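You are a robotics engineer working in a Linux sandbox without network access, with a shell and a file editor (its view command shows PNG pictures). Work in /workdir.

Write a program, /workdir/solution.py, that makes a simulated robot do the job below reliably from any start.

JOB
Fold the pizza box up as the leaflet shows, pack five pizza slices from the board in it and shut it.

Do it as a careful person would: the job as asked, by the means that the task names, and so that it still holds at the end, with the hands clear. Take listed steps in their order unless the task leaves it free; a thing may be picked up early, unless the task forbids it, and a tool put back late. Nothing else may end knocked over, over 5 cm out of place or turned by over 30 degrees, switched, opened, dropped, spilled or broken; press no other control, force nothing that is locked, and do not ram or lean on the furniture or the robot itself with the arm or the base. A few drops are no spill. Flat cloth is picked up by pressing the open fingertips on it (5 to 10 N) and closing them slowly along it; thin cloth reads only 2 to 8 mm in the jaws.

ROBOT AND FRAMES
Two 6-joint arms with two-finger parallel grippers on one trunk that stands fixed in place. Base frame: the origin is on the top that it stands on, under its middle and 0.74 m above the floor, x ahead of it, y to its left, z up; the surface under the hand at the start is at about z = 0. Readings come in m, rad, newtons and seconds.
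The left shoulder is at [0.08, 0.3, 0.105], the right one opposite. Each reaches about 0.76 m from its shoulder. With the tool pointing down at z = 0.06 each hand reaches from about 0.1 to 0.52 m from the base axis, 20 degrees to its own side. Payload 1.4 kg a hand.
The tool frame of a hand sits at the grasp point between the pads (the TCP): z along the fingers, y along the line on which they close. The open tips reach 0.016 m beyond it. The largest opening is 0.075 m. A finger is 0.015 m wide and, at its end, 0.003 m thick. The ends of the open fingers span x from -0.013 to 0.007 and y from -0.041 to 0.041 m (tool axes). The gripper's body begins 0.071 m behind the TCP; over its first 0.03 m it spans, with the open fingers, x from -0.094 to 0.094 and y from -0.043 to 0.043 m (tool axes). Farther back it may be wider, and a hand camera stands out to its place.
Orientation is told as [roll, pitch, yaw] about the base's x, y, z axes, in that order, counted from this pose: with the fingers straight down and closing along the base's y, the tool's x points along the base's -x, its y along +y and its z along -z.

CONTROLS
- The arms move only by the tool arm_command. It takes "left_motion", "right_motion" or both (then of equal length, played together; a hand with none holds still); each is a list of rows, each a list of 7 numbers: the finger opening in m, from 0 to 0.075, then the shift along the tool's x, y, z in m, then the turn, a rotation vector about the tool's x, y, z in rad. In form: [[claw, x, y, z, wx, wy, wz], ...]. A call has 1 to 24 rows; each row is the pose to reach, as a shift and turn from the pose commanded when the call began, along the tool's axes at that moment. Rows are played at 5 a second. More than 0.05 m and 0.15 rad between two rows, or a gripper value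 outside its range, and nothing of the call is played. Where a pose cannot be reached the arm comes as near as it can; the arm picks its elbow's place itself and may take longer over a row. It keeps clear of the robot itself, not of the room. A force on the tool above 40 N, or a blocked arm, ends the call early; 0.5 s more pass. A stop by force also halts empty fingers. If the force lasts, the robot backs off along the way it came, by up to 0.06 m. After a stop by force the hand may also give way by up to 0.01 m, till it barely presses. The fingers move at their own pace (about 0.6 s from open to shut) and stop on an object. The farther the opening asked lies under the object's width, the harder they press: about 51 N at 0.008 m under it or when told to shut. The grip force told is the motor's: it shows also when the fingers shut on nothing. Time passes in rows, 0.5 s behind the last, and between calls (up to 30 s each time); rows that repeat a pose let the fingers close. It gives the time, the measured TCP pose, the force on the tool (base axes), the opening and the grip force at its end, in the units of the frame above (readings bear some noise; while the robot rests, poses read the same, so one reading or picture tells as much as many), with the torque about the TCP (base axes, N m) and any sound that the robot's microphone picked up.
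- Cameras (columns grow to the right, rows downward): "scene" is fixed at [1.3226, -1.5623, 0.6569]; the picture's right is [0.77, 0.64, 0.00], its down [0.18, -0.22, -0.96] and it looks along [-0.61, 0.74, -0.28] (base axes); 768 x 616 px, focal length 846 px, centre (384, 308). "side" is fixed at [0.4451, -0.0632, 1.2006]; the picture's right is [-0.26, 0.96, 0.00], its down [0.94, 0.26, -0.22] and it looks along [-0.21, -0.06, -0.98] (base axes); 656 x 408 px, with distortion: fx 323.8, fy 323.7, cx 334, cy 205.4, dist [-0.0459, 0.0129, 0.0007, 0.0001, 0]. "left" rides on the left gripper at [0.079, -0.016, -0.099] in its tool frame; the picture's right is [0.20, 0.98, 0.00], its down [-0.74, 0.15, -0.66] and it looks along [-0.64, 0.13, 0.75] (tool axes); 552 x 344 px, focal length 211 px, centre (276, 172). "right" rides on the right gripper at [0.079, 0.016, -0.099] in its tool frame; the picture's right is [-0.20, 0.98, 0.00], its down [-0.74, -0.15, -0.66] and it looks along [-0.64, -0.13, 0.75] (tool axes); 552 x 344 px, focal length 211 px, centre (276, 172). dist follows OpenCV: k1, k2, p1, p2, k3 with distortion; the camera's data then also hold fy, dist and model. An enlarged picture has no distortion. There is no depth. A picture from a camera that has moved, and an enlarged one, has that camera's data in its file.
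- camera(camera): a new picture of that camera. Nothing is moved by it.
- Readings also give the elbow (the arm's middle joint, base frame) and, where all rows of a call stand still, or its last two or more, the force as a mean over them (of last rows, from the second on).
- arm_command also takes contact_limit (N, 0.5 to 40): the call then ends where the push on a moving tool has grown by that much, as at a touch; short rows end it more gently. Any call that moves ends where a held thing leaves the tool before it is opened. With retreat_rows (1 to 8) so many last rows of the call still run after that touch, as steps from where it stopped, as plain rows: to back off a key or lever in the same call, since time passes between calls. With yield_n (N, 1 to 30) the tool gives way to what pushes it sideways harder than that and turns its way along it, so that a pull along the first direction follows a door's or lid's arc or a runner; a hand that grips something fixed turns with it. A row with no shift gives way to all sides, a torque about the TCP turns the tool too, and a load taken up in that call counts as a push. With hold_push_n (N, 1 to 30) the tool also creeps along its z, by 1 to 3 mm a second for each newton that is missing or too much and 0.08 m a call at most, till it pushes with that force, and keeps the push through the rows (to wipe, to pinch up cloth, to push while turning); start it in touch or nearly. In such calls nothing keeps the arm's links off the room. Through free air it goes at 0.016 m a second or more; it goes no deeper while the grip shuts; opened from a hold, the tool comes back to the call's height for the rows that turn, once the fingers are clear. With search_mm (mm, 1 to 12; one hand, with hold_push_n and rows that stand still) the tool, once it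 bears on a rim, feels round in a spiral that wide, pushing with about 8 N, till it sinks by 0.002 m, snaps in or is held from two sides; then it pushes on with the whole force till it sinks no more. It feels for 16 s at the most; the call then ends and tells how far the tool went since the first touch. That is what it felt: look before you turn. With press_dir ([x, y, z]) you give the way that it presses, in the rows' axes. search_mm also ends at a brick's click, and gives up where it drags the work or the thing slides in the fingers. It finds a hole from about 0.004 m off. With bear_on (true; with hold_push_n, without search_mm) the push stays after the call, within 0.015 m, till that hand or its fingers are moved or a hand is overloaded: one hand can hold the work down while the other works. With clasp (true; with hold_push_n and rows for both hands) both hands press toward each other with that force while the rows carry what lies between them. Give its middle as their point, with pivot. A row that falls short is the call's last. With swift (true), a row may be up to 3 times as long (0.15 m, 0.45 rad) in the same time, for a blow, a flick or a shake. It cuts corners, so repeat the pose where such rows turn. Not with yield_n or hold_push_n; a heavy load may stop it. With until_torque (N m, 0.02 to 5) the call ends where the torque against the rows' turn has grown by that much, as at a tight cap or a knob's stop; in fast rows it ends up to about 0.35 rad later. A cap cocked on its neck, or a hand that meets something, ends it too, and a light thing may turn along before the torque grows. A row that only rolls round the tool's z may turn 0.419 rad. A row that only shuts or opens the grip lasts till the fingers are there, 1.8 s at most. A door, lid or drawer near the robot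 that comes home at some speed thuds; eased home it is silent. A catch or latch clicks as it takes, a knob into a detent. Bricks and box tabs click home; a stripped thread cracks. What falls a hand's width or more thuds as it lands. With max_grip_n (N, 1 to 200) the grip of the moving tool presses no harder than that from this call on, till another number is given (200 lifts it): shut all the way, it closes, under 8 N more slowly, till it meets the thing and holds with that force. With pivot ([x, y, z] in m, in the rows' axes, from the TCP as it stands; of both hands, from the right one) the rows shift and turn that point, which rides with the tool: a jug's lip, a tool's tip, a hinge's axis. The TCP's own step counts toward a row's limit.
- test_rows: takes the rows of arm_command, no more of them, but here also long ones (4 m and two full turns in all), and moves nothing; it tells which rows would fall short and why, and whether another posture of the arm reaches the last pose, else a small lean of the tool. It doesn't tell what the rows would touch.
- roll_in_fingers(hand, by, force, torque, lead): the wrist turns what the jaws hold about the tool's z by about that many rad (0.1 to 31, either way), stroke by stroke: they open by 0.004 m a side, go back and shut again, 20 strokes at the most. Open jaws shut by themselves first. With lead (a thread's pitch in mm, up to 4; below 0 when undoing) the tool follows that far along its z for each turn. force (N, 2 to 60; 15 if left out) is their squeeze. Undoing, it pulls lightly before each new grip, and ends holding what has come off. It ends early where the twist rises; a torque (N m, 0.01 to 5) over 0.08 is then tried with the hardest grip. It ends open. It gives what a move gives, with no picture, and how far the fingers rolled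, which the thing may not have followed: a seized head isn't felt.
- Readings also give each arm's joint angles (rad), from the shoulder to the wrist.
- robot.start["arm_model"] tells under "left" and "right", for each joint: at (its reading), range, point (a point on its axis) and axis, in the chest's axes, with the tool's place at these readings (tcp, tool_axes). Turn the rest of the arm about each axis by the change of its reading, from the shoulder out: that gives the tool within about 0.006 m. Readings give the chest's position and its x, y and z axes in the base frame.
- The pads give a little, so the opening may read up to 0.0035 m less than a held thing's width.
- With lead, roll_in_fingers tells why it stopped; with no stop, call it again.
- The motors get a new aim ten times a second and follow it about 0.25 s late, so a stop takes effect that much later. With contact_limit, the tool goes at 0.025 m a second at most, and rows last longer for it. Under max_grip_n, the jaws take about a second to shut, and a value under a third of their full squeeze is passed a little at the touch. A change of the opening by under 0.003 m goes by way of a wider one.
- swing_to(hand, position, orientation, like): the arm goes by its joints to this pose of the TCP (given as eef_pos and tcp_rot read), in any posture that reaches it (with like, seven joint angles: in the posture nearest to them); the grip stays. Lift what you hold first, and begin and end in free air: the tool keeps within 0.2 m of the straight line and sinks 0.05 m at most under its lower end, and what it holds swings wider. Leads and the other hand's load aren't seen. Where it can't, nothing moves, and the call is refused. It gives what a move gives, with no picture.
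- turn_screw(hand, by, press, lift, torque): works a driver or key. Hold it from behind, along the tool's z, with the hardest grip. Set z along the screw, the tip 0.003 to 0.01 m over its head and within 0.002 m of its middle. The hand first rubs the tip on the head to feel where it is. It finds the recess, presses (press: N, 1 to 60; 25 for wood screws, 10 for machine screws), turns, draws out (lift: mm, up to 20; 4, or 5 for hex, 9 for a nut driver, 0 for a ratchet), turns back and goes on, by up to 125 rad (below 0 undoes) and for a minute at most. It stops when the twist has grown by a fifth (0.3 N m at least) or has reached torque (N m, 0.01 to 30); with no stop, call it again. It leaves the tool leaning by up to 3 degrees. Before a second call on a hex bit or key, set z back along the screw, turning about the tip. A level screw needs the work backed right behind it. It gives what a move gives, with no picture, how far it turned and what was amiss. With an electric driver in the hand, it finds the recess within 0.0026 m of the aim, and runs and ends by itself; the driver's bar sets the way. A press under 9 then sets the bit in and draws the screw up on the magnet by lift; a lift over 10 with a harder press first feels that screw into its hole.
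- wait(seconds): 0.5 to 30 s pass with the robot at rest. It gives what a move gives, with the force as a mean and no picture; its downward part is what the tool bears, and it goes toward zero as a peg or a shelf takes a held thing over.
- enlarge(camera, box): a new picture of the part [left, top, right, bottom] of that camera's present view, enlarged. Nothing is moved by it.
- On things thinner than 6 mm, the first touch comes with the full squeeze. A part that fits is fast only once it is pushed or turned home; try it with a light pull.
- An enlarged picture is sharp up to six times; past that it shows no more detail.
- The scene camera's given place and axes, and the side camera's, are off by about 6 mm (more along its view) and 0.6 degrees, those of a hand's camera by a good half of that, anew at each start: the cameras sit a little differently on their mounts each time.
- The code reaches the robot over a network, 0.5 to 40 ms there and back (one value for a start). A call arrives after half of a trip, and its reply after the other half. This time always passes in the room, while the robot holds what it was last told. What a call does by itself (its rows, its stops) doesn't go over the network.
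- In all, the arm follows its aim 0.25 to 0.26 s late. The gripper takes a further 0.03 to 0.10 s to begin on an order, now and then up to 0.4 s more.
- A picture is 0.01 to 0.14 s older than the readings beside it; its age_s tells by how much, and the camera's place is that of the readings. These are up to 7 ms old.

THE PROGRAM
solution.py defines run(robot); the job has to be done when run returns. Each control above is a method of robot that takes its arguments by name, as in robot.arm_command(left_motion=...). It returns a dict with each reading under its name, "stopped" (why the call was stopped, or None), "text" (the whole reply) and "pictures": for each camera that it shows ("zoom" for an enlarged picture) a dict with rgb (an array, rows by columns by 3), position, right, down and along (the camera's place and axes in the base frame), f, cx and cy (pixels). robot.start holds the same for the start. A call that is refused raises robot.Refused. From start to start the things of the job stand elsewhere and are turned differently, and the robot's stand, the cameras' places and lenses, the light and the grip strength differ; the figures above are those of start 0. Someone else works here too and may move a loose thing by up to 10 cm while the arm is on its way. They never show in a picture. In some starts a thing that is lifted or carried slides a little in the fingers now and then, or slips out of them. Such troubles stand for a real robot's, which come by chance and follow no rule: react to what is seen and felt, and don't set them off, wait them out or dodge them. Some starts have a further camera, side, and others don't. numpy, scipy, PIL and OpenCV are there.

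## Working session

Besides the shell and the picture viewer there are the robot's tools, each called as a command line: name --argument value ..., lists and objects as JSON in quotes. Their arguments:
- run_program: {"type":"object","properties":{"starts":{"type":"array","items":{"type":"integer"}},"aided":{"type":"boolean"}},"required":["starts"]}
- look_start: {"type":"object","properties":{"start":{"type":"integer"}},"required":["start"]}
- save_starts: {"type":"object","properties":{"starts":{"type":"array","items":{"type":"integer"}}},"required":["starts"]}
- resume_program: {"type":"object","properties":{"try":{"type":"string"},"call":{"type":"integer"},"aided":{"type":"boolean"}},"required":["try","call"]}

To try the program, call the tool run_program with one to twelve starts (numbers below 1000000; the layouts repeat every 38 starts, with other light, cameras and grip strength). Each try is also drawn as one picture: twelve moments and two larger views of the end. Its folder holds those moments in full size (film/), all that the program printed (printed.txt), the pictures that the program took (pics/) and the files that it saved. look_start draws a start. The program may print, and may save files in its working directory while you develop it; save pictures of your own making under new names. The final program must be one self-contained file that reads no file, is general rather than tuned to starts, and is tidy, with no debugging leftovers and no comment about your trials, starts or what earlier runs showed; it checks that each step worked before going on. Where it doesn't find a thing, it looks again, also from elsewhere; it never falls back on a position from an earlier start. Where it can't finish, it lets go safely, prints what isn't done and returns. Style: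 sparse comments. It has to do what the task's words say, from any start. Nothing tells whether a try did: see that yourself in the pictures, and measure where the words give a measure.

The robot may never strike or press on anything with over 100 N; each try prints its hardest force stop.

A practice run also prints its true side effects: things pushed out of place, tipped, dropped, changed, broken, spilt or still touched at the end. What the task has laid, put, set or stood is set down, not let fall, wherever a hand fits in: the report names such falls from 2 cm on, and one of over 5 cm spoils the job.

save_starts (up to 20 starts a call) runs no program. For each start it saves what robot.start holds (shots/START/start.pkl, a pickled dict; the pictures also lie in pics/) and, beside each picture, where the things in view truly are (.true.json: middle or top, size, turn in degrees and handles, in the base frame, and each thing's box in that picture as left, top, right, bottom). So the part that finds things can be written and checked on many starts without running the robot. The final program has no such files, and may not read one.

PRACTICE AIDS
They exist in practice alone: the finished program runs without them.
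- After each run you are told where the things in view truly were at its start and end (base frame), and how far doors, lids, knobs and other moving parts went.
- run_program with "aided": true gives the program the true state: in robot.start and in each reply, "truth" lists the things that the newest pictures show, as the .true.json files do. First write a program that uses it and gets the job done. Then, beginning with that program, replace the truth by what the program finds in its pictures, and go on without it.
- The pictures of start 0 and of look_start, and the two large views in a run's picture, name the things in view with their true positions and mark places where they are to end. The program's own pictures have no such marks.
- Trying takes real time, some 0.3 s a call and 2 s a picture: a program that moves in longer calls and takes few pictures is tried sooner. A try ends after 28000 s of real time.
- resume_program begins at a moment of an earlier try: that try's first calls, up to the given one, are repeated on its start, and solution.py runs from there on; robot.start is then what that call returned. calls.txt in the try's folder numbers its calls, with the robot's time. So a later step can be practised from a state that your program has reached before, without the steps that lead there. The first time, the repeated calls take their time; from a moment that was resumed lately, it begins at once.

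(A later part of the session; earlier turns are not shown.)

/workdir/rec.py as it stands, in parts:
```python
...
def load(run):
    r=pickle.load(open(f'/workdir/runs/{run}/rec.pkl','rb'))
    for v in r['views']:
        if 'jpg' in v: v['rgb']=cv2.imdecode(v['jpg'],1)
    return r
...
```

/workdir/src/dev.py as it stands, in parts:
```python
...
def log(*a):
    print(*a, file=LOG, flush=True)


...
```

```bash
cd /workdir && cat sim2d.py t_opt.py; sed -n 360,412p runs/048_start39/log.txt | cut -c1-200
```

```text
"""Planar model of the lid's closing (my own approximation), vectorised over samples. Points are complex x+iz."""
import numpy as np
R=np.radians; D=np.degrees
def e(a): return np.exp(1j*a)
def dot(a,b): return (a*np.conj(b)).real
def lidpt(total,reach=0.112):
    return -0.079+0.0015j+0.0492*e(R(180-89))+reach*e(R(180-total))+0.0015*e(R(270-total))
WING=np.array([0.006,0.0078-0.0083j,0.0176-0.0195j,0.034-0.0324j,0.052-0.041j])
def run(script,rest,dzl=0,dzs=0,dxs=0,tilt=38,k=0.1,mu=1.0,mut=0.45,muc=0.5,W=3.3,speed=0.03,taper=11,lag=0.009):
    rest,dzl,dzs,dxs,tilt,k,mu,mut,W=[np.array(a,float) for a in np.broadcast_arrays(np.atleast_1d(rest),dzl,dzs,dxs,tilt,k,mu,mut,W)]
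    n=len(rest); q=np.zeros((4,n)); q[1]=R(80); q[2]=R(60); q[3]=R(rest); v=0*q
    r=np.array([0*rest,0*rest+R(38),0*rest+R(26),R(rest)])
    I=np.array([0.15,1.5e-3,1.1e-3,8e-5])[:,None]; C=np.array([2,0.012,0.008,0.0012])[:,None]
    slip={}; dt=1e-3; K=1500; out=[]; anchor=np.zeros(n); give=np.zeros(n,complex)
    P=lidpt(146)+0j; S=0.11+0.04j
    for (tot,s,fwd) in [(146,None,0)]+script:
        P1=P if tot is None else lidpt(tot)+fwd; S1=S if s is None else s
        N=int(max(abs(P1-P),abs(S1-S))/speed/dt)+1
        for i in range(N+(150 if tot!=146 else 500)):
            u=min(1,(i+1)/N); p=P+(P1-P)*u+1j*(dzl+lag); f=S+(S1-S)*u+dxs+1j*dzs+give
            A=q[0]-0.079+0.0015j; a1=np.pi-q[1]; B=A+0.0492*e(a1); a2=a1-q[2]; Cc=B+0.148*e(a2); a3=a2-q[3]; T=Cc+0.041*e(a3)
            Q=np.zeros((4,n)); load=[W.copy()]
            def add(pt,F,level,onbox=False):
                if not onbox: Q[0]+=F.real; load[0]=load[0]-F.imag
                for j,H in zip((1,2,3),(A,B,Cc)):
                    if j<=level: Q[j]-=(np.conj(pt-H)*F).imag
            def contact(name,pt,nrm,pen,tang,level,m,onbox=False):
                # nrm: direction of the force on the card; tang: card's travel along i*nrm relative to the other body
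                Fn=K*np.maximum(pen,0); old=slip.get(name,tang); Ft=np.clip(K*(old-tang),-m*Fn,m*Fn); slip[name]=tang+Ft/K
                F=Fn*nrm+Ft*1j*nrm; add(pt,F,level,onbox); return F
            l=(p-B)*e(-a2); Fp=contact('p',p,-1j*e(a2),(0.0015-l.imag)*(l.real<0.15),-l.real,2,mu)
            c=f+0.003*e(R(90-tilt)); l=(c-Cc)*e(-a3)
            contact('s',c-0.003j*e(a3),-1j*e(a3),(0.0045-l.imag)*(l.real<0.041)*(l.real>0)*(l.imag>-0.002),-l.real,3,mu)
            To=T+0.0015j*e(a3); up=e(R(90-tilt+taper)); l=(To-c)/up
            contact('f',To,1j*up,(0.003-l.imag)*(l.real>0)*(l.imag>-0.003),-l.real,3,np.where((l.real>0.007)&(tot is not None),2.0,mu))
            d=To-c; near=(l.real<=0)&(((c-Cc)*e(-a3)).real>=0.041)
            contact('c',To,d/abs(d),(0.003-abs(d))*near,0.003*np.angle(d*e(-R(180))),3,mu)
            l=(Cc+0.0015j*e(a3)-c)/up
            contact('e',Cc,1j*up,(0.003-l.imag)*(l.real>0)*(l.imag>-0.003),-l.real,2,mu)
            lo=e(R(90-tilt-taper)); Wc=q[0]+0.0705+0.0525j; l=(Wc-c)/lo
            Fw=contact('g',Wc,-1j*lo,(0.003+l.imag)*(l.real>0)*(l.imag<0.008),l.real,0,mu)
            l=c-q[0]
            Fw=Fw+contact('i',c,-1j+0*c,(0.0555-l.imag)*(l.real>0.0705)*(l.real<0.0805),-l.real,0,mu)
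            give+=(-Fw/2000-give)*0.05
            l=To-q[0]; top=0.0525-l.imag; face=l.real-0.0705; outer=0.0805-l.real
            ins=(top>0)&(face>0)&(outer>0)
            contact('t',To,1j+0*To,top*ins*(top<face),-l.real,3,muc,True)
            contact('w',To,-1+0*To,face*ins*(top>=face),-l.imag,3,muc,True)
            H=q[0]-0.0743+0.0474j; l=(H-B)*e(-a2)
            seg=np.clip(np.searchsorted(-WING.imag,-l.imag)-1,0,3); w0=WING[seg]; t=WING[seg+1]-w0; t/=abs(t); ll=(l-w0)/t
            Fh=contact('h',H,1j*t*e(a2),ll.imag*(l.imag<0)*(l.imag>-0.041),ll.real-np.array([0,-0.0085,-0.0234,-0.0443])[seg],2,muc,True)
            add(B+0.08*e(a2),-0.24j+0*To,2,True); add(Cc+0.02*e(a3),-0.05j+0*To,3,True)
            r[1:]=np.maximum(r[1:],0.59*(q[1:]-R(15))); r[3]=np.minimum(r[3],q[3]+R(35))
            Q[1:]-=k*(q[1:]-r[1:]); Q[1]-=3*np.maximum(0,q[1]-R(89))
            Ff=np.clip(3000*(anchor-q[0]),-mut*load[0],mut*load[0]); anchor=q[0]+Ff/3000; Q[0]+=Ff
            v+=(Q-C*v)/I*dt; q+=v*dt
        P,S=P1,S1
        out.append(dict(x=q[0]*1e3,back=D(q[1]),lid=D(q[2]),flap=D(q[3]),F=abs(Fp),tip=(To-q[0])*1e3))
    return out[1:]
def S(*pts): return [(None,complex(*p),0) for p in pts]
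OLD=[(159,None,0)]+S((0.108,0.09),(0.088,0.083),(0.074,0.074),(0.064,0.071),(0.056,0.07))+[(167,None,0)]
NEW=[(159,None,0)]+S((0.113,0.112),(0.088,0.107),(0.078,0.094),(0.069,0.086),(0.06,0.083))+[(163,None,0)]+S((0.061,0.07))+[(167,None,0)]
def show(out,idx,i):
    return ' | '.join(f"x{o['x'][i]:.0f} b{o['back'][i]:.0f} l{o['lid'][i]:.0f} f{o['flap'][i]:.0f}"+(f" F{o['F'][i]:.0f}" if o['F'][i]>5 else '') for o in [out[j] for j in idx])+f" tip {out[-1]['tip'][i].real:.0f},{out[-1]['tip'][i].imag:.0f}"
if __name__=='__main__':
    import itertools,time
    t=time.time()
    cases=list(itertools.product((0.06,0.1,0.16),(0.7,1.1),(64,79,92)))
    k,mu,rest=np.array(cases).T
    a=run(OLD,rest,k=k,mu=mu); b=run(NEW,rest,k=k,mu=mu)
    for i,c in enumerate(cases): print(c,'OLD',show(a,(0,5,6),i),'\n      NEW',show(b,(5,6,7,8),i))
    print(time.time()-t)
from sim2d import *
import sys
rng=np.random.default_rng(1); n=400
fits=np.array([(0.18,0.15,4,0.004),(0.4,0.3,4,0.009),(0.27,0.15,4,0.009),(0.18,0.15,4,0.009),(0.18,0.3,4,0.004),(0.12,0.15,2.5,0.009),(0.27,0.3,4,0.007)])[rng.integers(0,7,n)]
rest=np.repeat([62,70,78,86],n//4)
kw=dict(k=fits[:,0],mu=fits[:,1],W=fits[:,2],dzl=fits[:,3]-0.009+rng.normal(0,0.0025,n),dzs=0.004+rng.normal(0,0.003,n),dxs=0.004+rng.normal(0,0.0025,n),tilt=rng.choice([38,38,50],n))
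def score(name,script):
    out=run(script+S((0.078,0.072),(0.115,0.085))+[(176,None,0)],rest,**kw)
    ok=(out[-1]['tip'].real<72)&(out[-1]['tip'].imag<48); jam=out[len(script)-1]['F']>8
    print(f'{name:28s} ok',(ok&~jam).reshape(4,-1).mean(1).round(2),'jam',jam.reshape(4,-1).mean(1).round(2),'slide',(out[-1]['x']-out[0]['x']).reshape(4,-1).mean(1).round(0),flush=True)
def path(t0,dz,x1,x2,z2,t2,t3,steps=2,both=False):
    z1=0.07+dz-(t0-159)*0.0024; d=z1-0.07
    s=[(t0,None,0)]+S((0.108,0.09+d),(0.088,0.083+d),(0.074,0.074+d),(0.064,0.071+d),(x1,z1))
    for k in np.linspace(0,1,steps+1)[1:]:
        p=complex(x1+(x2-x1)*k,z1+(z2-z1)*k); t=t0+(t2-t0)*k
        s+=[(t,p,0)] if both else [(t,None,0),(None,p,0)]
    return s+[(t3,None,0)]
if __name__=='__main__':
    C={'old':OLD,'new':NEW}
    for a in [(162,.004,.056,.062,.052,168,171,2,False),(162,.004,.056,.062,.052,168,171,1,True),(162,.004,.056,.056,.056,166,169,2,False),(162,.004,.056,.056,.056,166,169,1,True),
              (162,.0,.056,.056,.052,166,169,1,True),(162,.0,.056,.056,.052,166,169,2,False),(164,.002,.054,.054,.054,166,170,1,False),(162,.002,.052,.052,.052,166,169,2,False)]: C[str(a)]=path(*a)
    for k,v in list(C.items())[int(sys.argv[1])::2]: score(k,v)
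  r tip=-192,-127,114 w=36 e=-0,-2,1 F=1,0,-1 g=0 box=260,-135,2 -258 t0 back=20
   study riscsi back:19/1.00
   look 262,-135,102 err 2,-0,0 -> back=19 
   pizza 5 calls 5 board 313,200 err 10,0 [12, 12, 12, 12, 12]
# ('pack0', 'slice') right cost 0.7 call 555 t=1079 cpu 299
   check 1 moved 2,0,-0 err 5,-0,0
  r tip=-3,-78,42 w=34 e=-0,-0,1 F=-0,0,1 g=6 lid=-1
  r tip=-4,-87,14 w=34 e=-0,-1,0 F=-3,-2,-1 g=7 
  r tip=-1,-91,80 w=48 e=0,-1,0 F=0,-0,-1 g=0 
   in box ['0,-88,90'] ['1,-89,13,90']
# ('pack1', 'slice') right cost 0.7 call 567 t=1105 cpu 301
SNAG no slice in the fingers
   study riscsi 
   look 262,-135,102 err 2,-0,0 -> rim=77 
   pizza 4 calls 9 board 305,200 err 2,0 [12, 12, 12, 12]
# ('pack1', 'slice') left cost 0.4 call 584 t=1131 cpu 311
   stopped: stopped in row 3 (left hand): the held thing left the tool; the commanded pose is now the measured one
   TEXT stopped in row 3 (left hand): the held thing left the tool; the commanded pose is now the measured one
SNAG stopped in row 3 (left hand): the held thing left the tool; the commanded pose is now the measured one
   study lescsi 
   look 262,-136,102 err 2,-1,0 -> inner=100 wing-=92 
   pizza 4 calls 5 board 313,200 err 10,0 [12, 12, 12, 12]
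# ('pack1', 'slice') left cost 0.7 call 601 t=1159 cpu 316
   check 1 moved -1,-1,-0 err 1,-1,0
  l tip=1,-23,41 w=34 e=1,0,1 F=0,0,1 g=6 
  l tip=-3,-45,25 w=34 e=-0,-0,0 F=-3,4,-1 g=6 
  l tip=-5,-45,79 w=48 e=-0,-0,0 F=-0,0,-2 g=0 
   in box ['-1,-92,91', '-6,-44,92'] ['0,-90,13,90', '-5,-44,13,90']
   pizza 3 calls 4 board 313,200 err 10,0 [12, 12, 12]
# ('pack2', 'slice') right cost 0.0 call 624 t=1199 cpu 322
   check 1 moved 2,3,-0 err 3,1,0
  r tip=-4,20,41 w=34 e=-0,-0,1 F=-0,1,0 g=7 
  r tip=-4,-0,23 w=34 e=-0,0,-0 F=-2,-1,0 g=7 
  r tip=-0,-5,80 w=48 e=0,-1,-0 F=-0,0,-1 g=0 
   in box ['-2,-89,92', '-4,1,90', '-7,-43,91'] ['0,-90,13,90', '-5,-44,13,90', '-1,-1,13,90']
# ('pack3', 'slice') left cost 0.4 call 638 t=1231 cpu 324
   check 1 moved -0,-1,0 err 3,0,1
  l tip=0,64,37 w=34 e=1,0,-0 F=1,-4,0 g=7 
  l tip=-3,40,25 w=34 e=0,-0,1 F=-0,3,-0 g=8 
  l tip=-8,40,84 w=48 e=-1,-1,0 F=-2,4,-1 g=0 
   in box ['-0,-87,91', '-4,40,90', '-5,-41,92', '-2,-1,91'] ['0,-90,13,90', '-5,-44,13,90', '-1,-2,13,91', '-4,41,13,91']
# ('pack4', 'slice') left cost 0.5 call 651 t=1258 cpu 326
   check 1 moved 0,-0,0 err 3,0,1
  l tip=-0,91,38 w=33 e=1,-0,0 F=-0,-5,0 g=6 
  l tip=-1,83,22 w=33 e=1,-0,0 F=-1,1,-2 g=6 
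  l tip=-8,83,84 w=48 e=-1,-0,0 F=-2,6,-1 g=0 box=262,-135,2 -258 t0 
   in box ['-4,36,89', '-0,-90,89', '-2,-7,91', '-5,-50,93'] ['1,-91,13,90', '-6,-46,13,90', '-1,-4,13,90', '-4,38,13,90', '-7,86,8,91']
   in box ['-5,34,89', '-2,-93,90', '-4,-8,90', '-7,-50,92'] ['1,-91,13,90', '-6,-46,13,90', '-1,-4,13,90', '-4,38,13,90', '-7,86,8,91']
   in box ['-1,-91,90', '-5,35,89', '-3,-6,91', '-6,-47,90'] ['1,-91,13,90', '-6,-46,13,90', '-1,-4,13,90', '-4,38,13,90', '-7,86,8,91']
# ('shut', 'lid') right cost 1.1 call 666 t=1285 cpu 337
  hold l tip=87,26,25 w=0 e=1,1,-0 F=-0,1,0 g=41 
   check 1 moved 2,0,-0 err 3,1,1
  r tip=-247,-66,59 w=75 e=-1,0,0 F=-0,-0,1 g=0 
```

```bash
cd /workdir && cat src/plan.py
```

```text
CELL = 0.015
PRESSES = [(turn(Y, -rad(lean)) @ turn(X, rad(side)) @ turn(Z, rad(roll)) @ DOWN, math.hypot(lean, side) / 60 + abs(roll) / 500)
           for lean, side in ((0, 0), (12, 0), (24, 0), (34, 0), (0, 25), (0, -25), (20, 25), (20, -25), (32, 18), (32, -18))
           for roll in (0, 35, -35, 68, -68, 95, -95)]
AROUND = np.stack(np.meshgrid(*[np.arange(-0.9, 0.9, CELL)] * 2, indexing='ij'), -1)


def lookup(raster, corner, cell, xy):
    i = np.clip(np.round((xy - corner) / cell).astype(int), 0, np.array(raster.shape) - 1)
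    return raster[i[..., 0], i[..., 1]]


def stand_map(chain, paths):
    """For each place of an arm's foot in the box's frame: how far it is inside the region whence one of the paths is in reach."""
    feet = AROUND.reshape(-1, 2)
    good = np.zeros(len(feet), bool)
    for Ts in paths:
        left = np.nonzero(~good & (np.linalg.norm(feet - Ts[0, :2, 3], axis=1) < 0.7))[0]
        for T in Ts[np.unique(np.linspace(0, len(Ts) - 1, 12).astype(int))]:
            d = T[:2, 3] - feet[left]
            ahead = np.zeros((len(left), 4, 4))
            c, s = (d / (np.linalg.norm(d, axis=1, keepdims=True) + 1e-9)).T[..., None]
            ahead[:, 0], ahead[:, 1], ahead[:, 2] = c * T[0] + s * T[1], c * T[1] - s * T[0], T[2]
            ahead[:, :2, 3] = chain.base + np.outer(np.linalg.norm(d, axis=1), (1, 0))
            left = left[chain.joints(ahead)[1] > 0.1]
        good[left] = True
    good = good.reshape(AROUND.shape[:2])
    return (ndimage.distance_transform_edt(good) - 0.5) * CELL


class NoPlace(Snag):
    """The box can't be taken to where the next job could be done."""


class Job:
    """One step of the work: the ways to do it, the panels that the hand is meant to touch, and the ways to hold the box
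    meanwhile: by a side wall, with a stop in front of it, or pressed down at one of some spots."""

    def __init__(self, name, rank, angles, after, make, busy=(), holds=(), picks=None, optional=False):
        self.name, self.rank, self.angles, self.after = name, rank, dict(angles), after
        self.make, self.busy, self.holds, self.picks, self.optional = make, busy, holds, picks, optional
        self.folds = {n: rad(a) for n, a in angles.items()}

    def grips(self):
        if 'stop' in self.holds:
            return stops()
        return wall_grips(self.angles, (0, 12, -12, 24, -24, 35, -35), True)

    def ways(self):
        card = Space(card_slabs(np.eye(4), self.folds, [*self.busy, *lying(self.folds)]))
        ways = []
        for way in self.make():
            free = card.clearance(hand_balls(way.Ts, way.spans)).min()
            way.cost += 100 * max(0, 0.008 - free)
            if free > -0.002 and way.cost < np.inf:
                ways.append(way)
        return ways


def wall_grips(angles, leans=(0,), sides_only=False):
    """Pinches from above on the walls that stand: pose at rest, pose upright, and cost."""
    out, places = [], (0, 0.012, -0.015, -0.03) if sides_only else PLACES['side']
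    folds = {name: rad(a) for name, a in angles.items()}
    for name, places in (('side+', places), ('side-', places), ('front', () if sides_only else (0, -0.07, 0.07))):
        if angles[name] > (85 if name == 'front' else 40):
            along = PANELS[name]['axis']
            across = np.cross(Z, along)
            pinched = ['front', 'rim', 'inner', 'ear+', 'ear-'] if name == 'front' else [name]
            others = Space(card_slabs(np.eye(4), folds, pinched + lying(folds)))
            upright, height = (88, 0.022) if sides_only else (90, 0.027)
            for s, flip, lean in itertools.product(places, (1, -1), leans):
                foot = PANELS[name]['point'] + s * np.abs(along) - 0.003 * across * (name == 'front')
                R = turn(along, rad(upright - 90)) @ turn(across, rad(lean)) @ axes(-Z, flip * across)
                Ts = np.array([tip_pose(foot + turn(along, rad(a)) @ across * height, R) for a in (angles[name], upright)])
                free = others.clearance(hand_balls(Ts, 0.045)).min()
                if free > 0.005:
                    out.append((*Ts, abs(lean) / 40 + abs(s) + 50 * max(0, 0.012 - free)))
    return out


def stops():
    """Shut fingers that lean against the front wall: pose near it, pose at it, and cost."""
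    out = []
    for s, flip, tilt, lean in itertools.product((0, 0.025, -0.025, 0.05, -0.05), (1, -1), (38, 50), (0, 15, -15, 30, -30)):
        T = tip_pose(vec(STOP[0], s, STOP[1]), turn(Y, rad(tilt)) @ turn(X, rad(lean)) @ axes(-Z, flip * X))
        out.append((shifted(T, 0.012 * X), T, abs(lean) / 60 + 6 * abs(s) + (tilt - 38) / 60))
    return out


@functools.cache
def slice_grips(far):
    """Grips in a slice's frame: cost, pitch and tool pose."""
    middle = vec(0, 0, 0.012)
    tilts, yaws, pitches, shifts = ((0, 10, 17), (0, 15, 23, 30), (0, 15, 28, 38, 46), (0, 0.025)) if far else ((0, 12), (0, 12, 20), PITCHES, (0,))
    return [(abs(tilt) / 10 + abs(yaw) / 15 + 20 * abs(shift), pitch,
             pose(shift * Y) @ about(middle, Y, rad(tilt)) @ about(middle, Z, rad(yaw)) @ slice_grip(pitch, flip))
            for tilt, yaw, pitch, shift in itertools.product(*[{*a, *(-np.array(a))} for a in (tilts, yaws, pitches, shifts)]) for flip in (1, -1)]


def handy(picks):
    return any(abs(pitch) <= 15 and cost < 1.6 for (_, pitch), (cost, _, _) in picks.items())


class Hands(Rig):
    """Chooses hands and postures for the jobs, and keeps the arms clear of things and of each other."""

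    def __init__(self, robot):
        super().__init__(robot)
        self.site = Site(np.eye(4), vec(1, 1), flat_pose(9, 9, 0), [])
        self.holding, self.picked, self.packed, self.shunned = None, None, 0, []
        self.maps = {}
        self.tries = collections.Counter()
        self.strains, self.balks, self.jams = (collections.Counter() for _ in range(3))
        self.dice = np.random.default_rng(0)

    def space(self, hand):
        w, arm = self.world, self.balls(other(hand)) + (0, 0, 0, 0.012)
        return Space([TABLE_SLAB] + card_slabs(w.box(), w.folds()) + self.site.slabs(), np.vstack([POST_BALLS, arm]))

    def route(self, hand, step, load=None, effort=100):
        jaw = max(step.span, self.width(hand))
        return free_path(self.world.chain[hand], self.space(hand), self.posture(hand), self.posture(hand, step.T), jaw, load, effort)

    def travel(self, hand, step, load=None):
        chain = self.world.chain[hand]
        if hand == self.holding:
            self.let_go()
        if not self.synced[hand]:
            self.swing(hand, self.aim[hand].T)
        route = self.route(hand, step, load)
        if route is None and not self.holding:
            self.park(other(hand), arm_balls(chain, joint_path([self.posture(hand), self.posture(hand, step.T)]), OPEN))
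            route = self.route(hand, step, load)
        if route is None:
            raise Snag('no free path')
        steps = [Step(T, step.jaw) for T in chain.forward(joint_path(route, 0.13))[1:]]
        self.move(hand, *steps, pace=0.045 if load is None else 0.03, rest=1, **({} if load is not None else {'max_grip_n': 200}))

    def sweep(self, hand, job, way, box):
        """The balls of the arm along this way and the room that it has, if it is in reach and clear of things."""
        wary = min(2, self.balks[job.name])
        q, room = self.world.reach(hand, box @ way.Ts)
        if room.min() > 0.05 + 0.04 * wary and (self.site.support(apply(box, way.ground)) > 0.008).all():
            balls = arm_balls(self.world.chain[hand], q, way.spans)
            if (Space(self.site.slabs()).clearance(balls).min() > 0.003 and Space(balls=POST_BALLS).clearance(balls).min() > 0.018 + 0.012 * wary
                    and Space(self.site.slabs(), POST_BALLS).clearance(carried(box, way.sweep)).min(initial=1) > 0.002):
                return balls, room.min()

    def holds(self, hand, job, how, box):
        """The poses in which this hand could hold the box: approach, hold and cost."""
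        if how in ('side', 'stop'):
            return [(box @ rest, box @ up, cost) for rest, up, cost in job.grips]
        out = []
        for spot in how:
            p = apply(box, (*spot, THICK))
            d = p[:2] - self.world.chain[hand].base
            if self.site.support(p) > 0.015 and np.linalg.norm(d) < 0.62:
                facing = turn(Z, math.atan2(d[1], d[0]))
                for R, cost in PRESSES:
                    T = tip_pose(p, facing @ R)
                    out.append((T, T, cost + 0.3 * (abs(spot[0]) > 0.046)))
        return out

    def find_hold(self, hand, job, how, box, balls, sweep):
        """The best hold for this hand that keeps out of the way of the other one and the card: cost, approach, hold and kind."""
        avoid, card, on_wall = Space(balls=balls), Space(balls=carried(box, sweep)), how in ('side', 'stop')
        if self.holding == hand and not on_wall and self.aim[hand].wrench.any() and box is self.here:
            spot = apply(inv(box) @ self.aim[hand].T, (0, 0, TIP))[:2]
            if (np.linalg.norm(np.array(how) - spot, axis=1).min() < 0.02
                    and min(space.clearance(self.balls(hand)).min() for space in (avoid, card)) > 0.015):
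                return -0.5, None, None, how
        holds = self.holds(hand, job, how, box)
        if not holds:
            return None
        near, Ts, cost = (np.array(a) for a in zip(*holds))
        shifts = [box[:3, :3] @ vec(x - STOP[0], 0, z - STOP[1]) for x, z in STEER[1::4]] if how == 'stop' else [0.045 * Z]
        q, room = self.world.reach(hand, Ts)
        ok = np.nonzero((room > 0.1) & np.all([self.world.reach(hand, pose(d) @ Ts)[1] > 0.05 for d in shifts], 0))[0]
        if not len(ok):
            return None
        arm = arm_balls(self.world.chain[hand], q[ok], 0.0)
        free = Space(card_slabs(box, job.folds, lying(job.folds)) + self.site.slabs()).clearance(arm)[:, FINGERS * on_wall:].min(1)
        free = np.min([free, card.clearance(arm).min(1), Space(balls=POST_BALLS).clearance(arm).min(1) - 0.015], 0)
        aside = np.min([avoid.clearance(arm)] + [avoid.clearance(arm + (*d, 0)) + 0.004 for d in shifts], (0, 2))
        cost = cost[ok] + 40 * np.maximum(0, 0.02 - free) + 30 * np.maximum(0, 0.035 - aside) + 100 * (np.minimum(free, aside) < 0.005)
        i = np.argmin(cost)
        return (cost[i] + (how != job.holds[self.tries[job.name] // 2 % len(job.holds)]), near[ok[i]], Ts[ok[i]], how) if cost[i] < 50 else None

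    def choose(self, jobs, box=None):
        """The best job, hand, way and hold with the box at this place, or None."""
        self.here = self.world.box()
        box = self.here if box is None else box
        if jobs and jobs[0].rank > 0 and self.steadiness(vec(*box[:2, 3], yaw_of(box))[None]) < -0.03:
            return None
        options = [(way.cost + 4 * max(0, 0.25 - found[1]) + 0.3 * (hand == self.holding) + self.tries[job.name] * self.dice.uniform(0, 0.8),
                    job, hand, way, found[0])
                   for job in jobs for way in job.ways for hand in way.hands for found in [self.sweep(hand, job, way, box)] if found]
        best = None
        for cost, job, hand, way, balls in sorted(options, key=lambda o: o[0])[:20]:
            if best and cost - 0.5 > best[0]:
                break
            for hold in [self.find_hold(other(hand), job, how, box, balls, way.sweep) for how in job.holds] or [(0, None)]:
                if hold and (not best or cost + hold[0] < best[0]):
                    best = (cost + hold[0], job, hand, way, balls, hold[1:])
        return best and best[1:]

    def let_go(self):
        if self.holding:
            hand, self.holding = self.holding, None
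            T, jaw = self.aim[hand].T, 0.035 * (self.width(hand) > 0.0008)
            self.move(hand, *[Step(T, jaw)] * 3, Step(shifted(T, 0.045 * Z), jaw))

    def make_room(self, hand, balls):
        """Takes this hand out of the way of the balls, if it is in it."""
        if Space(balls=balls).clearance(self.balls(hand)).min() < 0.035 and not self.park(hand, balls) and not self.holding:
            self.park(other(hand), self.balls(hand))
            self.park(hand, balls)

    def park(self, hand, balls):
        avoid, chain = Space(balls=balls), self.world.chain[hand]
        outward = 1 if hand == 'left' else -1
        Ts = np.array([pose(np.r_[chain.base, 0.135] + r * turn(Z, a)[:, 0], turn(Z, a) @ DOWN)
                       for a in outward * np.radians([-40, -20, 0, 20, 40, 60]) for r in (0.2, 0.28, 0.35)])
        q = chain.joints(Ts)[0]
        parked = arm_balls(chain, q, 0.03)
        free = np.minimum(avoid.clearance(parked), self.space(hand).clearance(parked) + 0.02).min(1)
        for best in np.argsort(0.005 * np.abs(q - self.posture(hand)).sum(1) - np.minimum(free, 0.06))[:3]:
            if self.route(hand, Step(Ts[best], self.aim[hand].jaw), effort=30):
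                self.travel(hand, Step(Ts[best], self.aim[hand].jaw))
                return True

    def take_hold(self, hand, near, T, how, first=True):
        jaw = 0.045 if how == 'side' else 0.0
        above = Step(shifted(near, 0.04 * Z), jaw)
        if first:
            self.make_room(other(hand), arm_balls(self.world.chain[hand], self.world.reach(hand, [above.T, T])[0], jaw))
        self.travel(hand, above)
        self.holding = hand
        if how == 'side':
            self.move(hand, Step(near, jaw), Step(T, 0), rest=5, max_grip_n=40)
            if self.width(hand) < 0.0008:
                raise Snag('no wall in the fingers')
        elif how == 'stop':
            self.move(hand, Step(near, 0), Step(T, 0), pace=0.015, rest=1)
        else:
            self.feel(hand, Step(T, 0), (0, 0, TIP), THICK, 15)

    def picks(self, piece, far=False):
        """For each hand and pitch of the tool, the best way to pick this slice: cost, slice and tool pose.
        With far, also slanted grips that are only good for a short move."""
        box = self.world.box()
        slabs = [TABLE_SLAB] + [slab for slab in self.site.slabs() if slab[0] is not piece]
        if piece[2, 3] < 0.006:
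            slabs += card_slabs(box, self.world.folds()) + [(box @ flat_pose(0, v, math.pi / 2), SLICE * (-1, -1, 0), SLICE)
                                                            for _, v in BERTHS[:self.packed]]
        others, out = Space(slabs, POST_BALLS), {}
        options = slice_grips(far)
        Ts = piece @ np.array([T for _, _, T in options])
        for hand in HANDS:
            q, room = self.world.reach(hand, Ts)
            room = np.minimum(room, self.world.reach(hand, pose((0.035 if far else 0.05) * Z) @ Ts)[1] + 0.03)
            for i in np.nonzero(room > 0.06)[0]:
                cost, pitch = options[i][0] + 4 * max(0, 0.25 - room[i]), options[i][1]
                if cost < out.get((hand, pitch), [9])[0] and others.clearance(arm_balls(self.world.chain[hand], q[i], 0.064)).min() > 0.002:
                    out[hand, pitch] = (cost, piece, Ts[i])
        best = min([cost for cost, _, _ in out.values()], default=0)
        return {key: pick for key, pick in out.items() if pick[0] < best + 1.5 + 3 * far}

    def fetch(self, hand, piece, T, lift=0.05):
        """Picks the slice up. Gives its shape in the tool's frame, as balls."""
        self.make_room(other(hand), arm_balls(self.world.chain[hand], self.world.reach(hand, [shifted(T, lift * Z), T])[0], OPEN))
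        self.travel(hand, Step(shifted(T, lift * Z), 0.066))
        centres = apply(inv(T) @ piece, [(x, y, 0.01) for x in (-0.011, 0.011) for y in np.linspace(-0.043, 0.043, 5)])
        T = self.check_slice(hand, piece) @ inv(piece) @ T
        self.move(hand, Step(shifted(T, 0.02 * Z), 0.066), Step(T, 0.066), pace=0.012, rest=1)
        self.move(hand, Step(T, 0), rest=3, max_grip_n=5.5)
        if not 0.028 < self.width(hand) < (0.049 if lift > 0.04 else 0.061):
            raise Snag('no slice in the fingers')
        self.carrying, self.picked = hand, (T, np.insert(centres, 3, 0.012, 1))
        self.site.slices = [other_piece for other_piece in self.site.slices if other_piece is not piece]
        self.move(hand, Step(shifted(T, lift * Z), 0, span=0.042), pace=0.015)
        return self.picked[1]

    def set_down(self, hand, T):
        self.move(hand, Step(shifted(T, 0.002 * Z), 0), pace=0.012, rest=2)
        self.carrying = None
        self.move(hand, *[Step(shifted(T, 0.002 * Z), 0.066)] * 3, Step(shifted(T, 0.035 * Z), 0.066), pace=0.015)

    def put_back(self):
        hand, (T, load) = self.carrying, self.picked
        here = self.tool(hand)
        if gap(here, T)[0] > 0.06:
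            self.move(hand, Step(shifted(here, max(0, 0.08 - here[2, 3]) * Z), 0, span=0.042), pace=0.015)
            self.travel(hand, Step(shifted(T, 0.035 * Z), 0, span=0.042), load)
        self.set_down(hand, T)

    def bring_nearer(self, piece):
        """Moves a slice that is hard to get at to a better place on the board. Gives its new pose."""
        board, rest = self.site.board, [T for T in self.site.slices if T is not piece]
        spots = [pose(apply(board, (x, y, BOARD[2])), turn(Z, yaw_of(piece) + rad(a)))
                 for x in np.linspace(-0.075, 0.075, 5) for y in np.linspace(-0.105, 0.105, 7) for a in (0, 25, -25)]
        things = Space([(T, SLICE * (-1, -1, 0), SLICE) for T in rest] + card_slabs(self.world.box(), self.world.folds()))
        shape = np.array([(0, y, 0.01, 0.042) for y in (-0.035, 0, 0.035)])
        spots = [T for T in spots if things.clearance(carried(T, shape)).min() > 0 and gap(T, piece)[0] > 0.04
                 and outside(board, BOARD, apply(T, shape[:, :3])).max() < -0.012]
        for (hand, pitch), (_, _, T) in sorted(self.picks(piece, True).items(), key=lambda item: item[1][0] + abs(item[0][1]) / 40):
            foot = self.world.chain[hand].base
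            for spot in sorted(spots, key=lambda S: abs(np.linalg.norm(S[:2, 3] - foot) - 0.38) + 0.5 * gap(S, piece)[0]):
                end = spot @ inv(piece) @ T
                path = [shifted(blend(T, end, k), 0.035 * Z) for k in np.linspace(0, 1, 6)] + [end]
                q, room = self.world.reach(hand, path)
                if (room.min() > 0.03 and room[-1] > 0.1 and things.clearance(arm_balls(self.world.chain[hand], q, 0.066)).min() > 0.002
                        and handy(self.picks(spot))):
                    self.fetch(hand, piece, T, 0.035)
                    self.move(hand, *[Step(T, 0, span=0.042) for T in path[1:-1]], pace=0.015)
                    self.set_down(hand, end)
                    return spot
        raise NoPlace('no better place for the slice')

    def perform(self, job, hand, way, balls, hold):
        start, late = way.steps[0].placed(self.world.box()), hold[0] is not None and self.jams[job.name] % 2
        if not job.holds or hold[0] is not None:
            self.let_go()
            if job.holds and not late:
                self.take_hold(other(hand), *hold)
            else:
                self.make_room(other(hand), np.vstack([balls.reshape(-1, 4), carried(self.world.box(), way.sweep)]))
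        load = self.fetch(hand, *job.picks[hand, way.pitch][1:]) if job.picks else None
        self.jams[job.name] += 1
        self.travel(hand, start, load)
        if late:
            self.take_hold(other(hand), *hold, False)
        self.jams[job.name] -= 1
        box = self.check_box(hand)
        try:
            for move in way.moves[1:]:
                if move.steps and move.steps[0].jaw > 0.04:
                    self.carrying = None
                self.play(hand, move, box, 0.88 ** min(2, self.strains[job.name]))
        except Snag as snag:
            self.strains[job.name] += isinstance(snag, Overload)
            self.balks[job.name] += 'reach' in str(snag)
            raise

    def play(self, hand, move, box, vigour):
        if isinstance(move, Until):
            for moves in move.runs:
                with contextlib.suppress(Overload):
                    for part in moves:
                        self.play(hand, part, box, vigour)
                    if move.test(self, hand):
                        return
            raise Snag('the card does not yield')
        if move.aside:
            T = inv(box) @ self.aim[other(hand)].T
            tip = apply(T, (0, 0, TIP))
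            self.move(other(hand), *[Step(box @ shifted(T, vec(x, tip[1], z) - tip), 0) for x, z in move.aside], **move.options)
        elif move.feel:
            step = move.steps[0].placed(box)
            box[2, 3] += self.feel(hand, step, move.feel, THICK if apply(step.T, move.feel)[2] > 0.0025 else 0.0)
        else:
            self.move(hand, *[s.placed(box, vigour) for s in move.steps], **move.options)
            if move.pinches and self.width(hand) < 0.0008:
                raise Snag('no card in the fingers')
        self.world.bend(move.leaves, 0.1)

    def margins(self, key, paths, places):
        """For each hand, how far the box could be off from each place (x, y, heading) with one of the paths in reach."""
        if key not in self.maps:
            self.maps[key] = stand_map(self.world.chain['left'], paths())
        return np.array([lookup(self.maps[key], AROUND[0, 0], CELL, seen_from(places, self.world.chain[h].base)) for h in HANDS])

    def hold_margins(self, job, how, places):
        if how in ('side', 'stop'):
            return self.margins(how, lambda: [T[None] for _, T, cost in job.grips if cost < 0.7], places)
        d = np.array([np.linalg.norm(seen_from(places, self.world.chain[h].base)[:, None] - how, axis=2) for h in HANDS])
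        return np.minimum(0.55 - d, d - 0.17).max(2)

    def job_margin(self, job, places):
        work = np.full((2, len(places)), -1.0)
        for pitch, hands in {way.pitch: way.hands for way in job.ways}.items():
            rows = [HANDS.index(hand) for hand in hands]
            margins = self.margins((job.name, pitch), lambda: [way.Ts for way in job.ways if way.pitch == pitch], places)
            work[rows] = np.maximum(work, margins)[rows]
        if job.holds:
            work = np.minimum(work, np.max([self.hold_margins(job, how, places) for how in job.holds], 0)[::-1])
        ground = job.ways[0].ground[:, :2] if job.ways else []
        return np.min([work.max(0)] + [self.site.support(spread(places, p)) for p in ground], 0)

    def steadiness(self, places):
        """Above zero where the box's floor, and its centre of mass with the lid laid back, are well on the table."""
        return np.minimum(self.site.support(places[:, :2]) - 0.08, self.site.support(spread(places, (-0.08, 0))) - 0.06)

    def footing(self, places, folds, least=-1.0):
        """The room to spare that the box has at each place: to the table's edge, the board, the stand and the arms' feet."""
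        points = np.vstack([apply(T, np.insert(MARK_XY[MARK_PANEL == i][::4], 2, 0, 1)) for i, T in enumerate(panel_frames(folds).values())])
        free = np.column_stack([self.steadiness(places), np.ones((len(places), 3))])
        for p in points[np.argsort(-np.linalg.norm(points[:, :2], axis=1))]:
            rows = np.nonzero((free >= least).all(1))[0]
            free[rows, 1:] = np.minimum(free[rows, 1:], self.site.room(spread(places[rows], p[:2]), p[2]))
        return free

    def relocate(self, jobs, ready, shun=False):
        """Drags the box by one of its walls to where the most of the coming jobs can be done."""
        w = self.world
        x, y, heading = w.x[:3]
        grid = np.stack(np.meshgrid(x + 0.02 * np.arange(-int((x - 0.08) / 0.02), (0.6 - x) / 0.02),
                                    y + 0.02 * np.arange(-int((y + 0.6) / 0.02), (0.6 - y) / 0.02),
                                    heading + np.radians(np.arange(0, 360, 10)), indexing='ij'), -1)
        places = grid.reshape(-1, 3)
        origin = np.argmin(np.abs(places - w.x[:3]).sum(1))
        least = np.minimum(0, self.footing(places[[origin]], w.folds())[0] - 0.003)
        free = self.footing(places, w.folds(), least)
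        nodes = np.nonzero((free >= least).all(1))[0]
        places, free, origin = places[nodes], free[nodes], np.searchsorted(nodes, origin)
        grips = [g for g in wall_grips(ready[0].angles) if g[2] < 0.03]
        if not grips:
            raise NoPlace('no wall to drag the box by')
        usable = np.vstack([self.margins(up.round(2).tobytes(), lambda: [np.array([up, shifted(up, 0.045 * Z)])], places)
                            for _, up, _ in grips]) > 0
        effort, before = csgraph.dijkstra(drag_graph(grid.shape[:3], nodes, free, usable), directed=False, indices=origin, return_predecessors=True)
        margin = np.array([self.job_margin(job, places) for job in jobs])
        score, chain = np.zeros(len(places)), np.ones(len(places), bool)
        for rank in sorted({job.rank for job in jobs}):
            group = margin[[job.rank == rank for job in jobs]]
            score += chain * ((group > 0.012) * (1 + 10 * np.minimum(group, 0.045))).sum(0)
            chain &= (group > 0.012).all(0)
        first = margin[[job in ready for job in jobs]].max(0)
        score += 30 * np.minimum(first, 0.03) + 25 * np.minimum(free, 0.025).sum(1) - effort[:len(places)] / 25
        self.shunned += [(ready[0].rank, w.x[:3].copy())] * shun
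        for rank, place in self.shunned:
            score -= 6 * (rank == ready[0].rank) * np.exp(-(apart(places, place) / 0.07) ** 2)
        score[first <= 0] = -np.inf
        score[origin] = -np.inf
        for _ in range(70):
            goal = np.argmax(score)
            if score[goal] == -np.inf:
                break
            if self.choose(ready, flat_pose(*places[goal])):
                route = [goal]
                while route[-1] != origin:
                    route.append(before[route[-1]])
                layer, index = np.divmod(route[::-1], len(places))
                end = 1 + np.argmax(layer[1:] != layer[1])
                grip, hand = divmod(layer[1] - 1, 2)
                return self.drag(HANDS[hand], grips[grip], places[index[1:end]], free[index[1:end]])
            score -= 1.5 * np.exp(-(apart(places, places[goal]) / 0.1) ** 2) + np.where(apart(places, places[goal]) < 0.025, np.inf, 0)
        raise NoPlace('no place for the box')

    def drag(self, hand, grip, places, free):
        near, up, _ = grip
        places = np.column_stack([places[:, :2], np.unwrap(places[:, 2])])

        def line(a, b):
            return np.linspace(a, b, 2 + int(np.linalg.norm((b - a) * (1, 1, 0.2)) / 0.02))

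        route, i = [], 0
        while i < len(places) - 1:
            for j in range(len(places) - 1, i, -1):
                part = line(places[i], places[j])
                reach = self.world.reach(hand, [flat_pose(*p) @ up for p in part])[1]
                if reach.min() > 0.08 and (self.footing(part, self.world.folds()) >= np.minimum(0.01, free[i:j + 1].min(0)) - 0.003).all():
                    break
            route, i = route + [flat_pose(*p) for p in part[1:]], j
        self.let_go()
        Ts = [box @ up for box in route]
        self.make_room(other(hand), arm_balls(self.world.chain[hand], self.world.reach(hand, Ts)[0], 0.0))
        box = self.world.box()
        self.take_hold(hand, box @ near, box @ up, 'side')
        self.move(hand, *[Step(T, 0) for T in Ts], pace=0.02, twist=0.1, rest=1)
        self.world.put_box(route[-1])
        self.let_go()
        return hand


def apart(places, place):
    return np.hypot(np.linalg.norm(places[:, :2] - place[:2], axis=1), 0.15 * wrap(places[:, 2] - place[2]))


def seen_from(places, point):
    d = (complex(*point) - (places[:, 0] + 1j * places[:, 1])) * np.exp(-1j * places[:, 2])
    return np.column_stack([d.real, d.imag])


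def spread(places, point):
    d = complex(*point) * np.exp(1j * places[:, 2])
    return places[:, :2] + np.column_stack([d.real, d.imag])


def drag_graph(shape, nodes, free, usable):
    """Layer 0 holds the places with the box let go; each further layer the places with one grip on it."""
    n = len(nodes)
    number = np.full(shape, -1)
    number.ravel()[nodes] = np.arange(n)
    number = np.pad(np.pad(number, ((1, 1), (1, 1), (0, 0)), constant_values=-1), ((0, 0), (0, 0), (1, 1)), 'wrap')
    at = np.array(np.unravel_index(nodes, shape)) + 1
    toll = 1 + (60 * np.maximum(0, 0.012 - free) + 300 * np.maximum(0, -free)).sum(1)
    edges = []
    for layer, ok in enumerate(usable, 1):
        a = np.nonzero(ok)[0]
        edges.append((a, layer * n + a, np.full(len(a), 6.0)))
        for step in list(itertools.product((-1, 0, 1), repeat=3))[:13]:
            b = number[tuple(at[:, a] + np.array(step)[:, None])]
            both = (b >= 0) & ok[b]
            edges.append((layer * n + a[both], layer * n + b[both], 0.25 * np.linalg.norm(step) * (toll[a[both]] + toll[b[both]])))
    a, b, cost = (np.concatenate(e) for e in zip(*edges))
    return sparse.csr_matrix((cost, (a, b)), shape=(n * (len(usable) + 1),) * 2)
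```

```bash
cd /workdir && ls runs/048_start39 runs/047_start10; cat > t_sl.py <<'E'
import pickle,sys,numpy as np
d=pickle.load(open(f'runs/{sys.argv[1]}/rec.pkl','rb'))
last=None
for i,r in enumerate(d['record']):
    rep=r['reply']; t=rep.get('truth') or []
    sl=[x for x in t if 'slice' in x['name']]
    if not sl: continue
    s=' | '.join(f"{np.round(np.array(x.get('centre',[0,0,0]))*1000).astype(int).tolist()} {x.get('size')} t{x.get('tilt')}"[:60] for x in sl if (x.get('size')!=SZ if 'SZ' in globals() else True))
    if 'SZ' not in globals(): SZ=sl[0].get('size'); print(sl[0])
    if s!=last: print(i,round(rep['time']),s[:300])
    last=s
E
python3 t_sl.py 047_start10 | head -20; grep -n "pack\|SNAG\|in box" runs/047_start10/log.txt | tail -30 | cut -c1-220
```

```text
runs/047_start10:
calls.txt
film.png
log.txt
printed.txt
rec.pkl
solution.py

runs/048_start39:
calls.txt
film.png
log.txt
printed.txt
solution.py
{'name': 'pizza slice', 'centre': [0.528, 0.372, 0.022], 'size': [0.042, 0.105, 0.02], 'yaw': 155.0, 'tilt': 0, 'foot_top_z': [0.012, 0.032]}
0 1 [528, 372, 22] [0.042, 0.105, 0.02] t0 | [599, 341, 22] [0.042, 0.105, 0.02] t0 | [578, 186, 22] [0.042, 0.105, 0.02] t0 | [667, 305, 22] [0.042, 0.105, 0.02] t0 | [505, 225, 22] [0.042, 0.105, 0.02] t0
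1 5 
217:SNAG stopped in row 2 (left hand): the force on the tool passed its limit at 40 N (the readings are from after the stop); the commanded pose is now the measured one
293:# ('pack0', 'slice') left cost 0.7 call 440 t=882 cpu 177
298:   in box ['-4,-85,90'] ['-5,-84,13,89']
299:# ('pack1', 'slice') left cost 0.4 call 454 t=915 cpu 178
304:   in box ['-0,-42,90', '-5,-92,92'] ['-4,-88,13,91', '-1,-42,13,89']
305:# ('pack2', 'slice') left cost 0.7 call 467 t=947 cpu 180
306:SNAG no free path
310:# ('pack2', 'slice') left cost 0.7 call 483 t=977 cpu 186
315:   in box ['-7,-1,91', '0,-49,89', '-4,-93,93'] ['-4,-89,13,91', '-0,-46,13,90', '-8,1,13,89']
316:# ('pack3', 'slice') left cost 0.7 call 495 t=1003 cpu 188
317:SNAG no free path
321:# ('pack3', 'slice') left cost 0.7 call 511 t=1034 cpu 193
322:SNAG no free path
327:# ('pack3', 'slice') left cost 0.7 call 537 t=1079 cpu 201
332:   in box ['-6,41,90', '-5,-9,90', '0,-50,89', '-4,-94,93'] ['-4,-91,13,90', '-0,-48,13,90', '-7,-7,13,90', '-7,40,13,89']
334:# ('pack4', 'slice') left cost 1.0 call 562 t=1134 cpu 205
335:SNAG the slice is not where it was
339:# ('pack4', 'slice') left cost 1.0 call 571 t=1150 cpu 208
344:   in box ['-5,-92,90', '1,-49,90', '-7,80,90', '-6,-9,91'] ['-4,-91,13,90', '-1,-49,13,90', '-7,-7,13,90', '-5,35,13,90', '-7,82,13,89']
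```

```bash
cd /workdir && cat > t_fl.py <<'E'
import re,glob,sys
for f in sorted(sum([glob.glob(f'runs/{r}_start*/log.txt') for r in sys.argv[1:]],[])):
    out=[];job=None;true=None;est=None
    for l in open(f):
        if l.startswith('#'):
            if job and 'flap' in job: out.append(f"{job.split(chr(39))[1]}{job.split(') ')[1][0]} T{true} E{est}")
            elif job and 'raise' in job and 'lid' in job: out.append(f"lid T{true} E{est}")
            job=l
            if 'shut' in l and 'drag' not in l: out.append(f"SHUT T{true} E{est}"); break
        m=re.search(r' flap=(-?\d+)',l)
        if m:
            if l.strip().startswith('look'): est=m.group(1)
            else: true=m.group(1)
    print(f[5:16],' ; '.join(out))
E
python3 t_fl.py 047 048
```

```text
047_start0/ pryr T17 E17 ; pryr T44 E46 ; pressr T71 E71 ; pressr T93 E95 ; lid T93 E90 ; lid T93 E93 ; SHUT T93 E93
047_start10 dragf TNone ENone ; pryl T16 E16 ; pryl T42 E40 ; pressl T86 E86 ; lid T86 E86 ; SHUT T86 E86
047_start12 pryr T5 E5 ; pryr T42 E43 ; pressr T88 E87 ; lid T88 E87 ; lid T88 E87 ; lid T88 E87 ; SHUT T88 E87
047_start14 pryr T9 E8 ; pryr T39 E38 ; pressr T95 E94 ; lid T95 E94 ; SHUT T95 E94
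047_start17 pryr T11 E10 ; pryr T41 E41 ; pressr T90 E90 ; lid T90 E93 ; lid T90 E93 ; lid T90 E90 ; SHUT T90 E90
047_start19 pryr T3 E3 ; pryr T31 E35 ; pryr T46 E62 ; pressr T95 E93 ; lid T95 E93 ; lid T95 E93 ; lid T95 E96 ; SHUT T95 E96
047_start2/ pryr T23 E22 ; pryr T54 E53 ; pressr T77 E77 ; lid T77 E77 ; lid T73 E70 ; SHUT T73 E74
047_start3/ pryl T14 E15 ; pryl T43 E46 ; pressl T91 E92 ; lid T91 E89 ; lid T91 E89 ; lid T91 E89 ; SHUT T91 E89
047_start44 pryl T6 E5 ; pryl T37 E36 ; pressl T92 E93 ; lid T92 E93 ; lid T92 E93 ; SHUT T92 E93
047_start5/ pryl T5 E5 ; pryl T36 E36 ; pressl T90 E90 ; lid T90 E90 ; lid T90 E90 ; lid T90 E90 ; SHUT T90 E90
047_start8/ 
047_start9/ 
048_start39 pryr T5 E4 ; pryr T5 E4 ; pryr T36 E37 ; pryr T79 E79 ; lid T79 E73 ; lid T79 E77 ; lid T79 E77 ; lid T79 E77 ; lid T79 E77 ; SHUT T79 E77
048_start42 pryr T20 E20 ; pryr T47 E47 ; pressr T71 E70 ; lid T64 E64 ; SHUT T64 E61
048_start45 pryr T4 E4 ; pryr T4 E4 ; pryr T33 E29 ; pryr T74 E72 ; lid T74 E72 ; lid T74 E72 ; SHUT T74 E72
048_start46 pryr T5 E5 ; pryr T35 E33 ; pressr T65 E65 ; lid T65 E68 ; SHUT T65 E68
048_start47 pryr T17 E17 ; pryr T43 E43 ; pressr T71 E70 ; lid T60 E61 ; SHUT T60 E61
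048_start48 dragf TNone ENone ; pryl T8 E7 ; pryl T39 E38 ; pressl T69 E69 ; lid T69 E71 ; SHUT T69 E71
048_start49 pryl T5 E4 ; pryl T38 E40 ; pressl T66 E65 ; lid T66 E65 ; lid T66 E65 ; SHUT T66 E68
048_start51 
048_start53 pryr T4 E4 ; pryr T4 E4 ; pryr T34 E34 ; pressr T68 E67 ; lid T63 E62 ; SHUT T63 E62
048_start54 pryl T5 E4 ; pryl T35 E37 ; pressl T64 E63 ; lid T64 E63 ; lid T64 E63 ; SHUT T64 E63
048_start55 pryr T5 E4 ; pryr T37 E35 ; pressr T68 E68 ; lid T62 E62 ; SHUT T62 E62
048_start56 pryl T6 E6 ; pryl T36 E37 ; pressl T71 E71 ; lid T71 E71 ; lid T71 E71 ; SHUT T71 E71
```

```bash
cd /workdir && for r in 048_start42 048_start47 048_start53 048_start55 047_start2 048_start39; do echo == $r; awk '/press., .flap|pry., .flap/{f=1} /shut/{f=0} f' runs/$r/log.txt | grep "^#\|flap=" | tail -14 | cut -c1-130 | grep -v "pack"; done
```

```text
== 048_start42
  r tip=-197,96,2 w=0 e=5,-2,-2 F=-1,-2,4 g=1 box=221,-220,2 -180 t0 flap=66 wing+=26
  r tip=-199,155,60 w=75 e=-2,-1,-1 F=-1,0,-1 g=0 flap=64
   look 227,-217,-180 err 6,3,-0 -> flap=64 rim=85 wing+=27 wing-=88 
# ('pry', 'wing+') right cost 0.5 call 405 t=844 cpu 216
# ('flatten', 'wing+') right cost 0.0 call 415 t=857 cpu 217
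# ('flatten', 'wing-') right cost 0.0 call 424 t=871 cpu 218
# ('raise', 'lid') right cost 1.4 call 432 t=885 cpu 221
   look 305,-177,90 err 5,2,0 -> flap=61 wing-=94 
== 048_start47
  r tip=-197,99,5 w=5 e=5,-2,-1 F=-3,-1,2 g=0 box=214,-276,2 -186 t0 flap=66 wing+=26
  r tip=-200,155,63 w=75 e=-3,-1,-1 F=-2,1,-0 g=0 box=214,-275,2 -186 t0 flap=62
   look 223,-273,174 err 9,2,0 -> flap=66 wing+=27 
# ('pry', 'wing+') right cost 0.7 call 479 t=896 cpu 229
  r tip=-200,157,61 w=75 e=-2,-1,-1 F=-4,1,-0 g=0 flap=60 wing+=74
# ('flatten', 'wing+') right cost 0.0 call 490 t=910 cpu 231
   look 223,-271,175 err 9,3,-0 -> flap=61 wing+=91 
# ('raise', 'lid') right cost 1.4 call 500 t=924 cpu 233
== 048_start53
# ('pry', 'wing+') right cost 0.5 call 449 t=869 cpu 225
# ('pry', 'wing+') right cost 0.6 call 463 t=883 cpu 227
  r tip=-197,106,15 w=36 e=-0,-0,0 F=-4,-2,11 g=2 box=231,-239,2 -187 t0 flap=65 wing+=106
  r tip=-201,154,62 w=74 e=-2,-1,-1 F=-3,0,1 g=0 flap=63 wing+=52
   look 223,-239,173 err -8,-0,0 -> flap=62 wing+=54 
# ('press', 'wing+') right cost 0.4 call 474 t=896 cpu 228
# ('raise', 'lid') right cost 1.2 call 484 t=912 cpu 231
# ('drag', 'box') for ('flatten', 'wing+') call 497 t=934 cpu 236
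== 048_start55
# ('pry', 'wing+') right cost 1.0 call 446 t=824 cpu 204
  r tip=-195,103,11 w=25 e=3,-0,-1 F=0,-2,8 g=0 box=226,-217,2 -176 t0 flap=64 wing+=24
  r tip=-199,154,62 w=74 e=-2,-2,-1 F=-4,-0,-1 g=0 flap=62
# ('pry', 'wing+') right cost 0.7 call 458 t=838 cpu 208
# ('press', 'wing+') right cost 0.4 call 471 t=854 cpu 212
# ('raise', 'lid') right cost 1.4 call 481 t=873 cpu 219
   look 218,-215,-175 err -6,-1,1 -> back=14 flap=62 rim=82 
# ('drag', 'box') for ('flatten', 'wing-') call 565 t=1080 cpu 257
== 047_start2
# ('press', 'wing+') right cost 0.4 call 348 t=690 cpu 122
# ('drag', 'box') for ('raise', 'lid') call 357 t=706 cpu 123
# ('drag', 'box') for ('flatten', 'wing+') call 363 t=728 cpu 132
# ('flatten', 'wing-') right cost 0.6 call 369 t=751 cpu 140
# ('flatten', 'wing+') right cost 0.7 call 377 t=764 cpu 141
  r tip=-219,91,4 w=17 e=-2,1,-0 F=0,-1,19 g=0 box=253,-198,2 -257 t0 flap=75 wing+=168
  r tip=-222,122,54 w=75 e=-1,-0,-1 F=0,-0,-1 g=0 box=254,-197,2 -257 t0 flap=73 wing+=94
   look 254,-197,104 err -0,-0,1 -> flap=70 rim=79 wing+=96 
# ('raise', 'lid') right cost 1.2 call 385 t=778 cpu 143
== 048_start39
# ('drag', 'box') for ('raise', 'lid') call 505 t=915 cpu 223
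   look 414,-89,54 err 2,0,-0 -> flap=73 inner=93 
# ('drag', 'box') for ('raise', 'lid') call 513 t=947 cpu 240
   look 300,-167,93 err 3,-0,0 -> flap=77 inner=97 wing-=98 
# ('drag', 'box') for ('raise', 'lid') call 521 t=981 cpu 257
# ('drag', 'box') for ('raise', 'lid') call 528 t=1012 cpu 277
# ('raise', 'lid') right cost 1.2 call 537 t=1044 cpu 294
```

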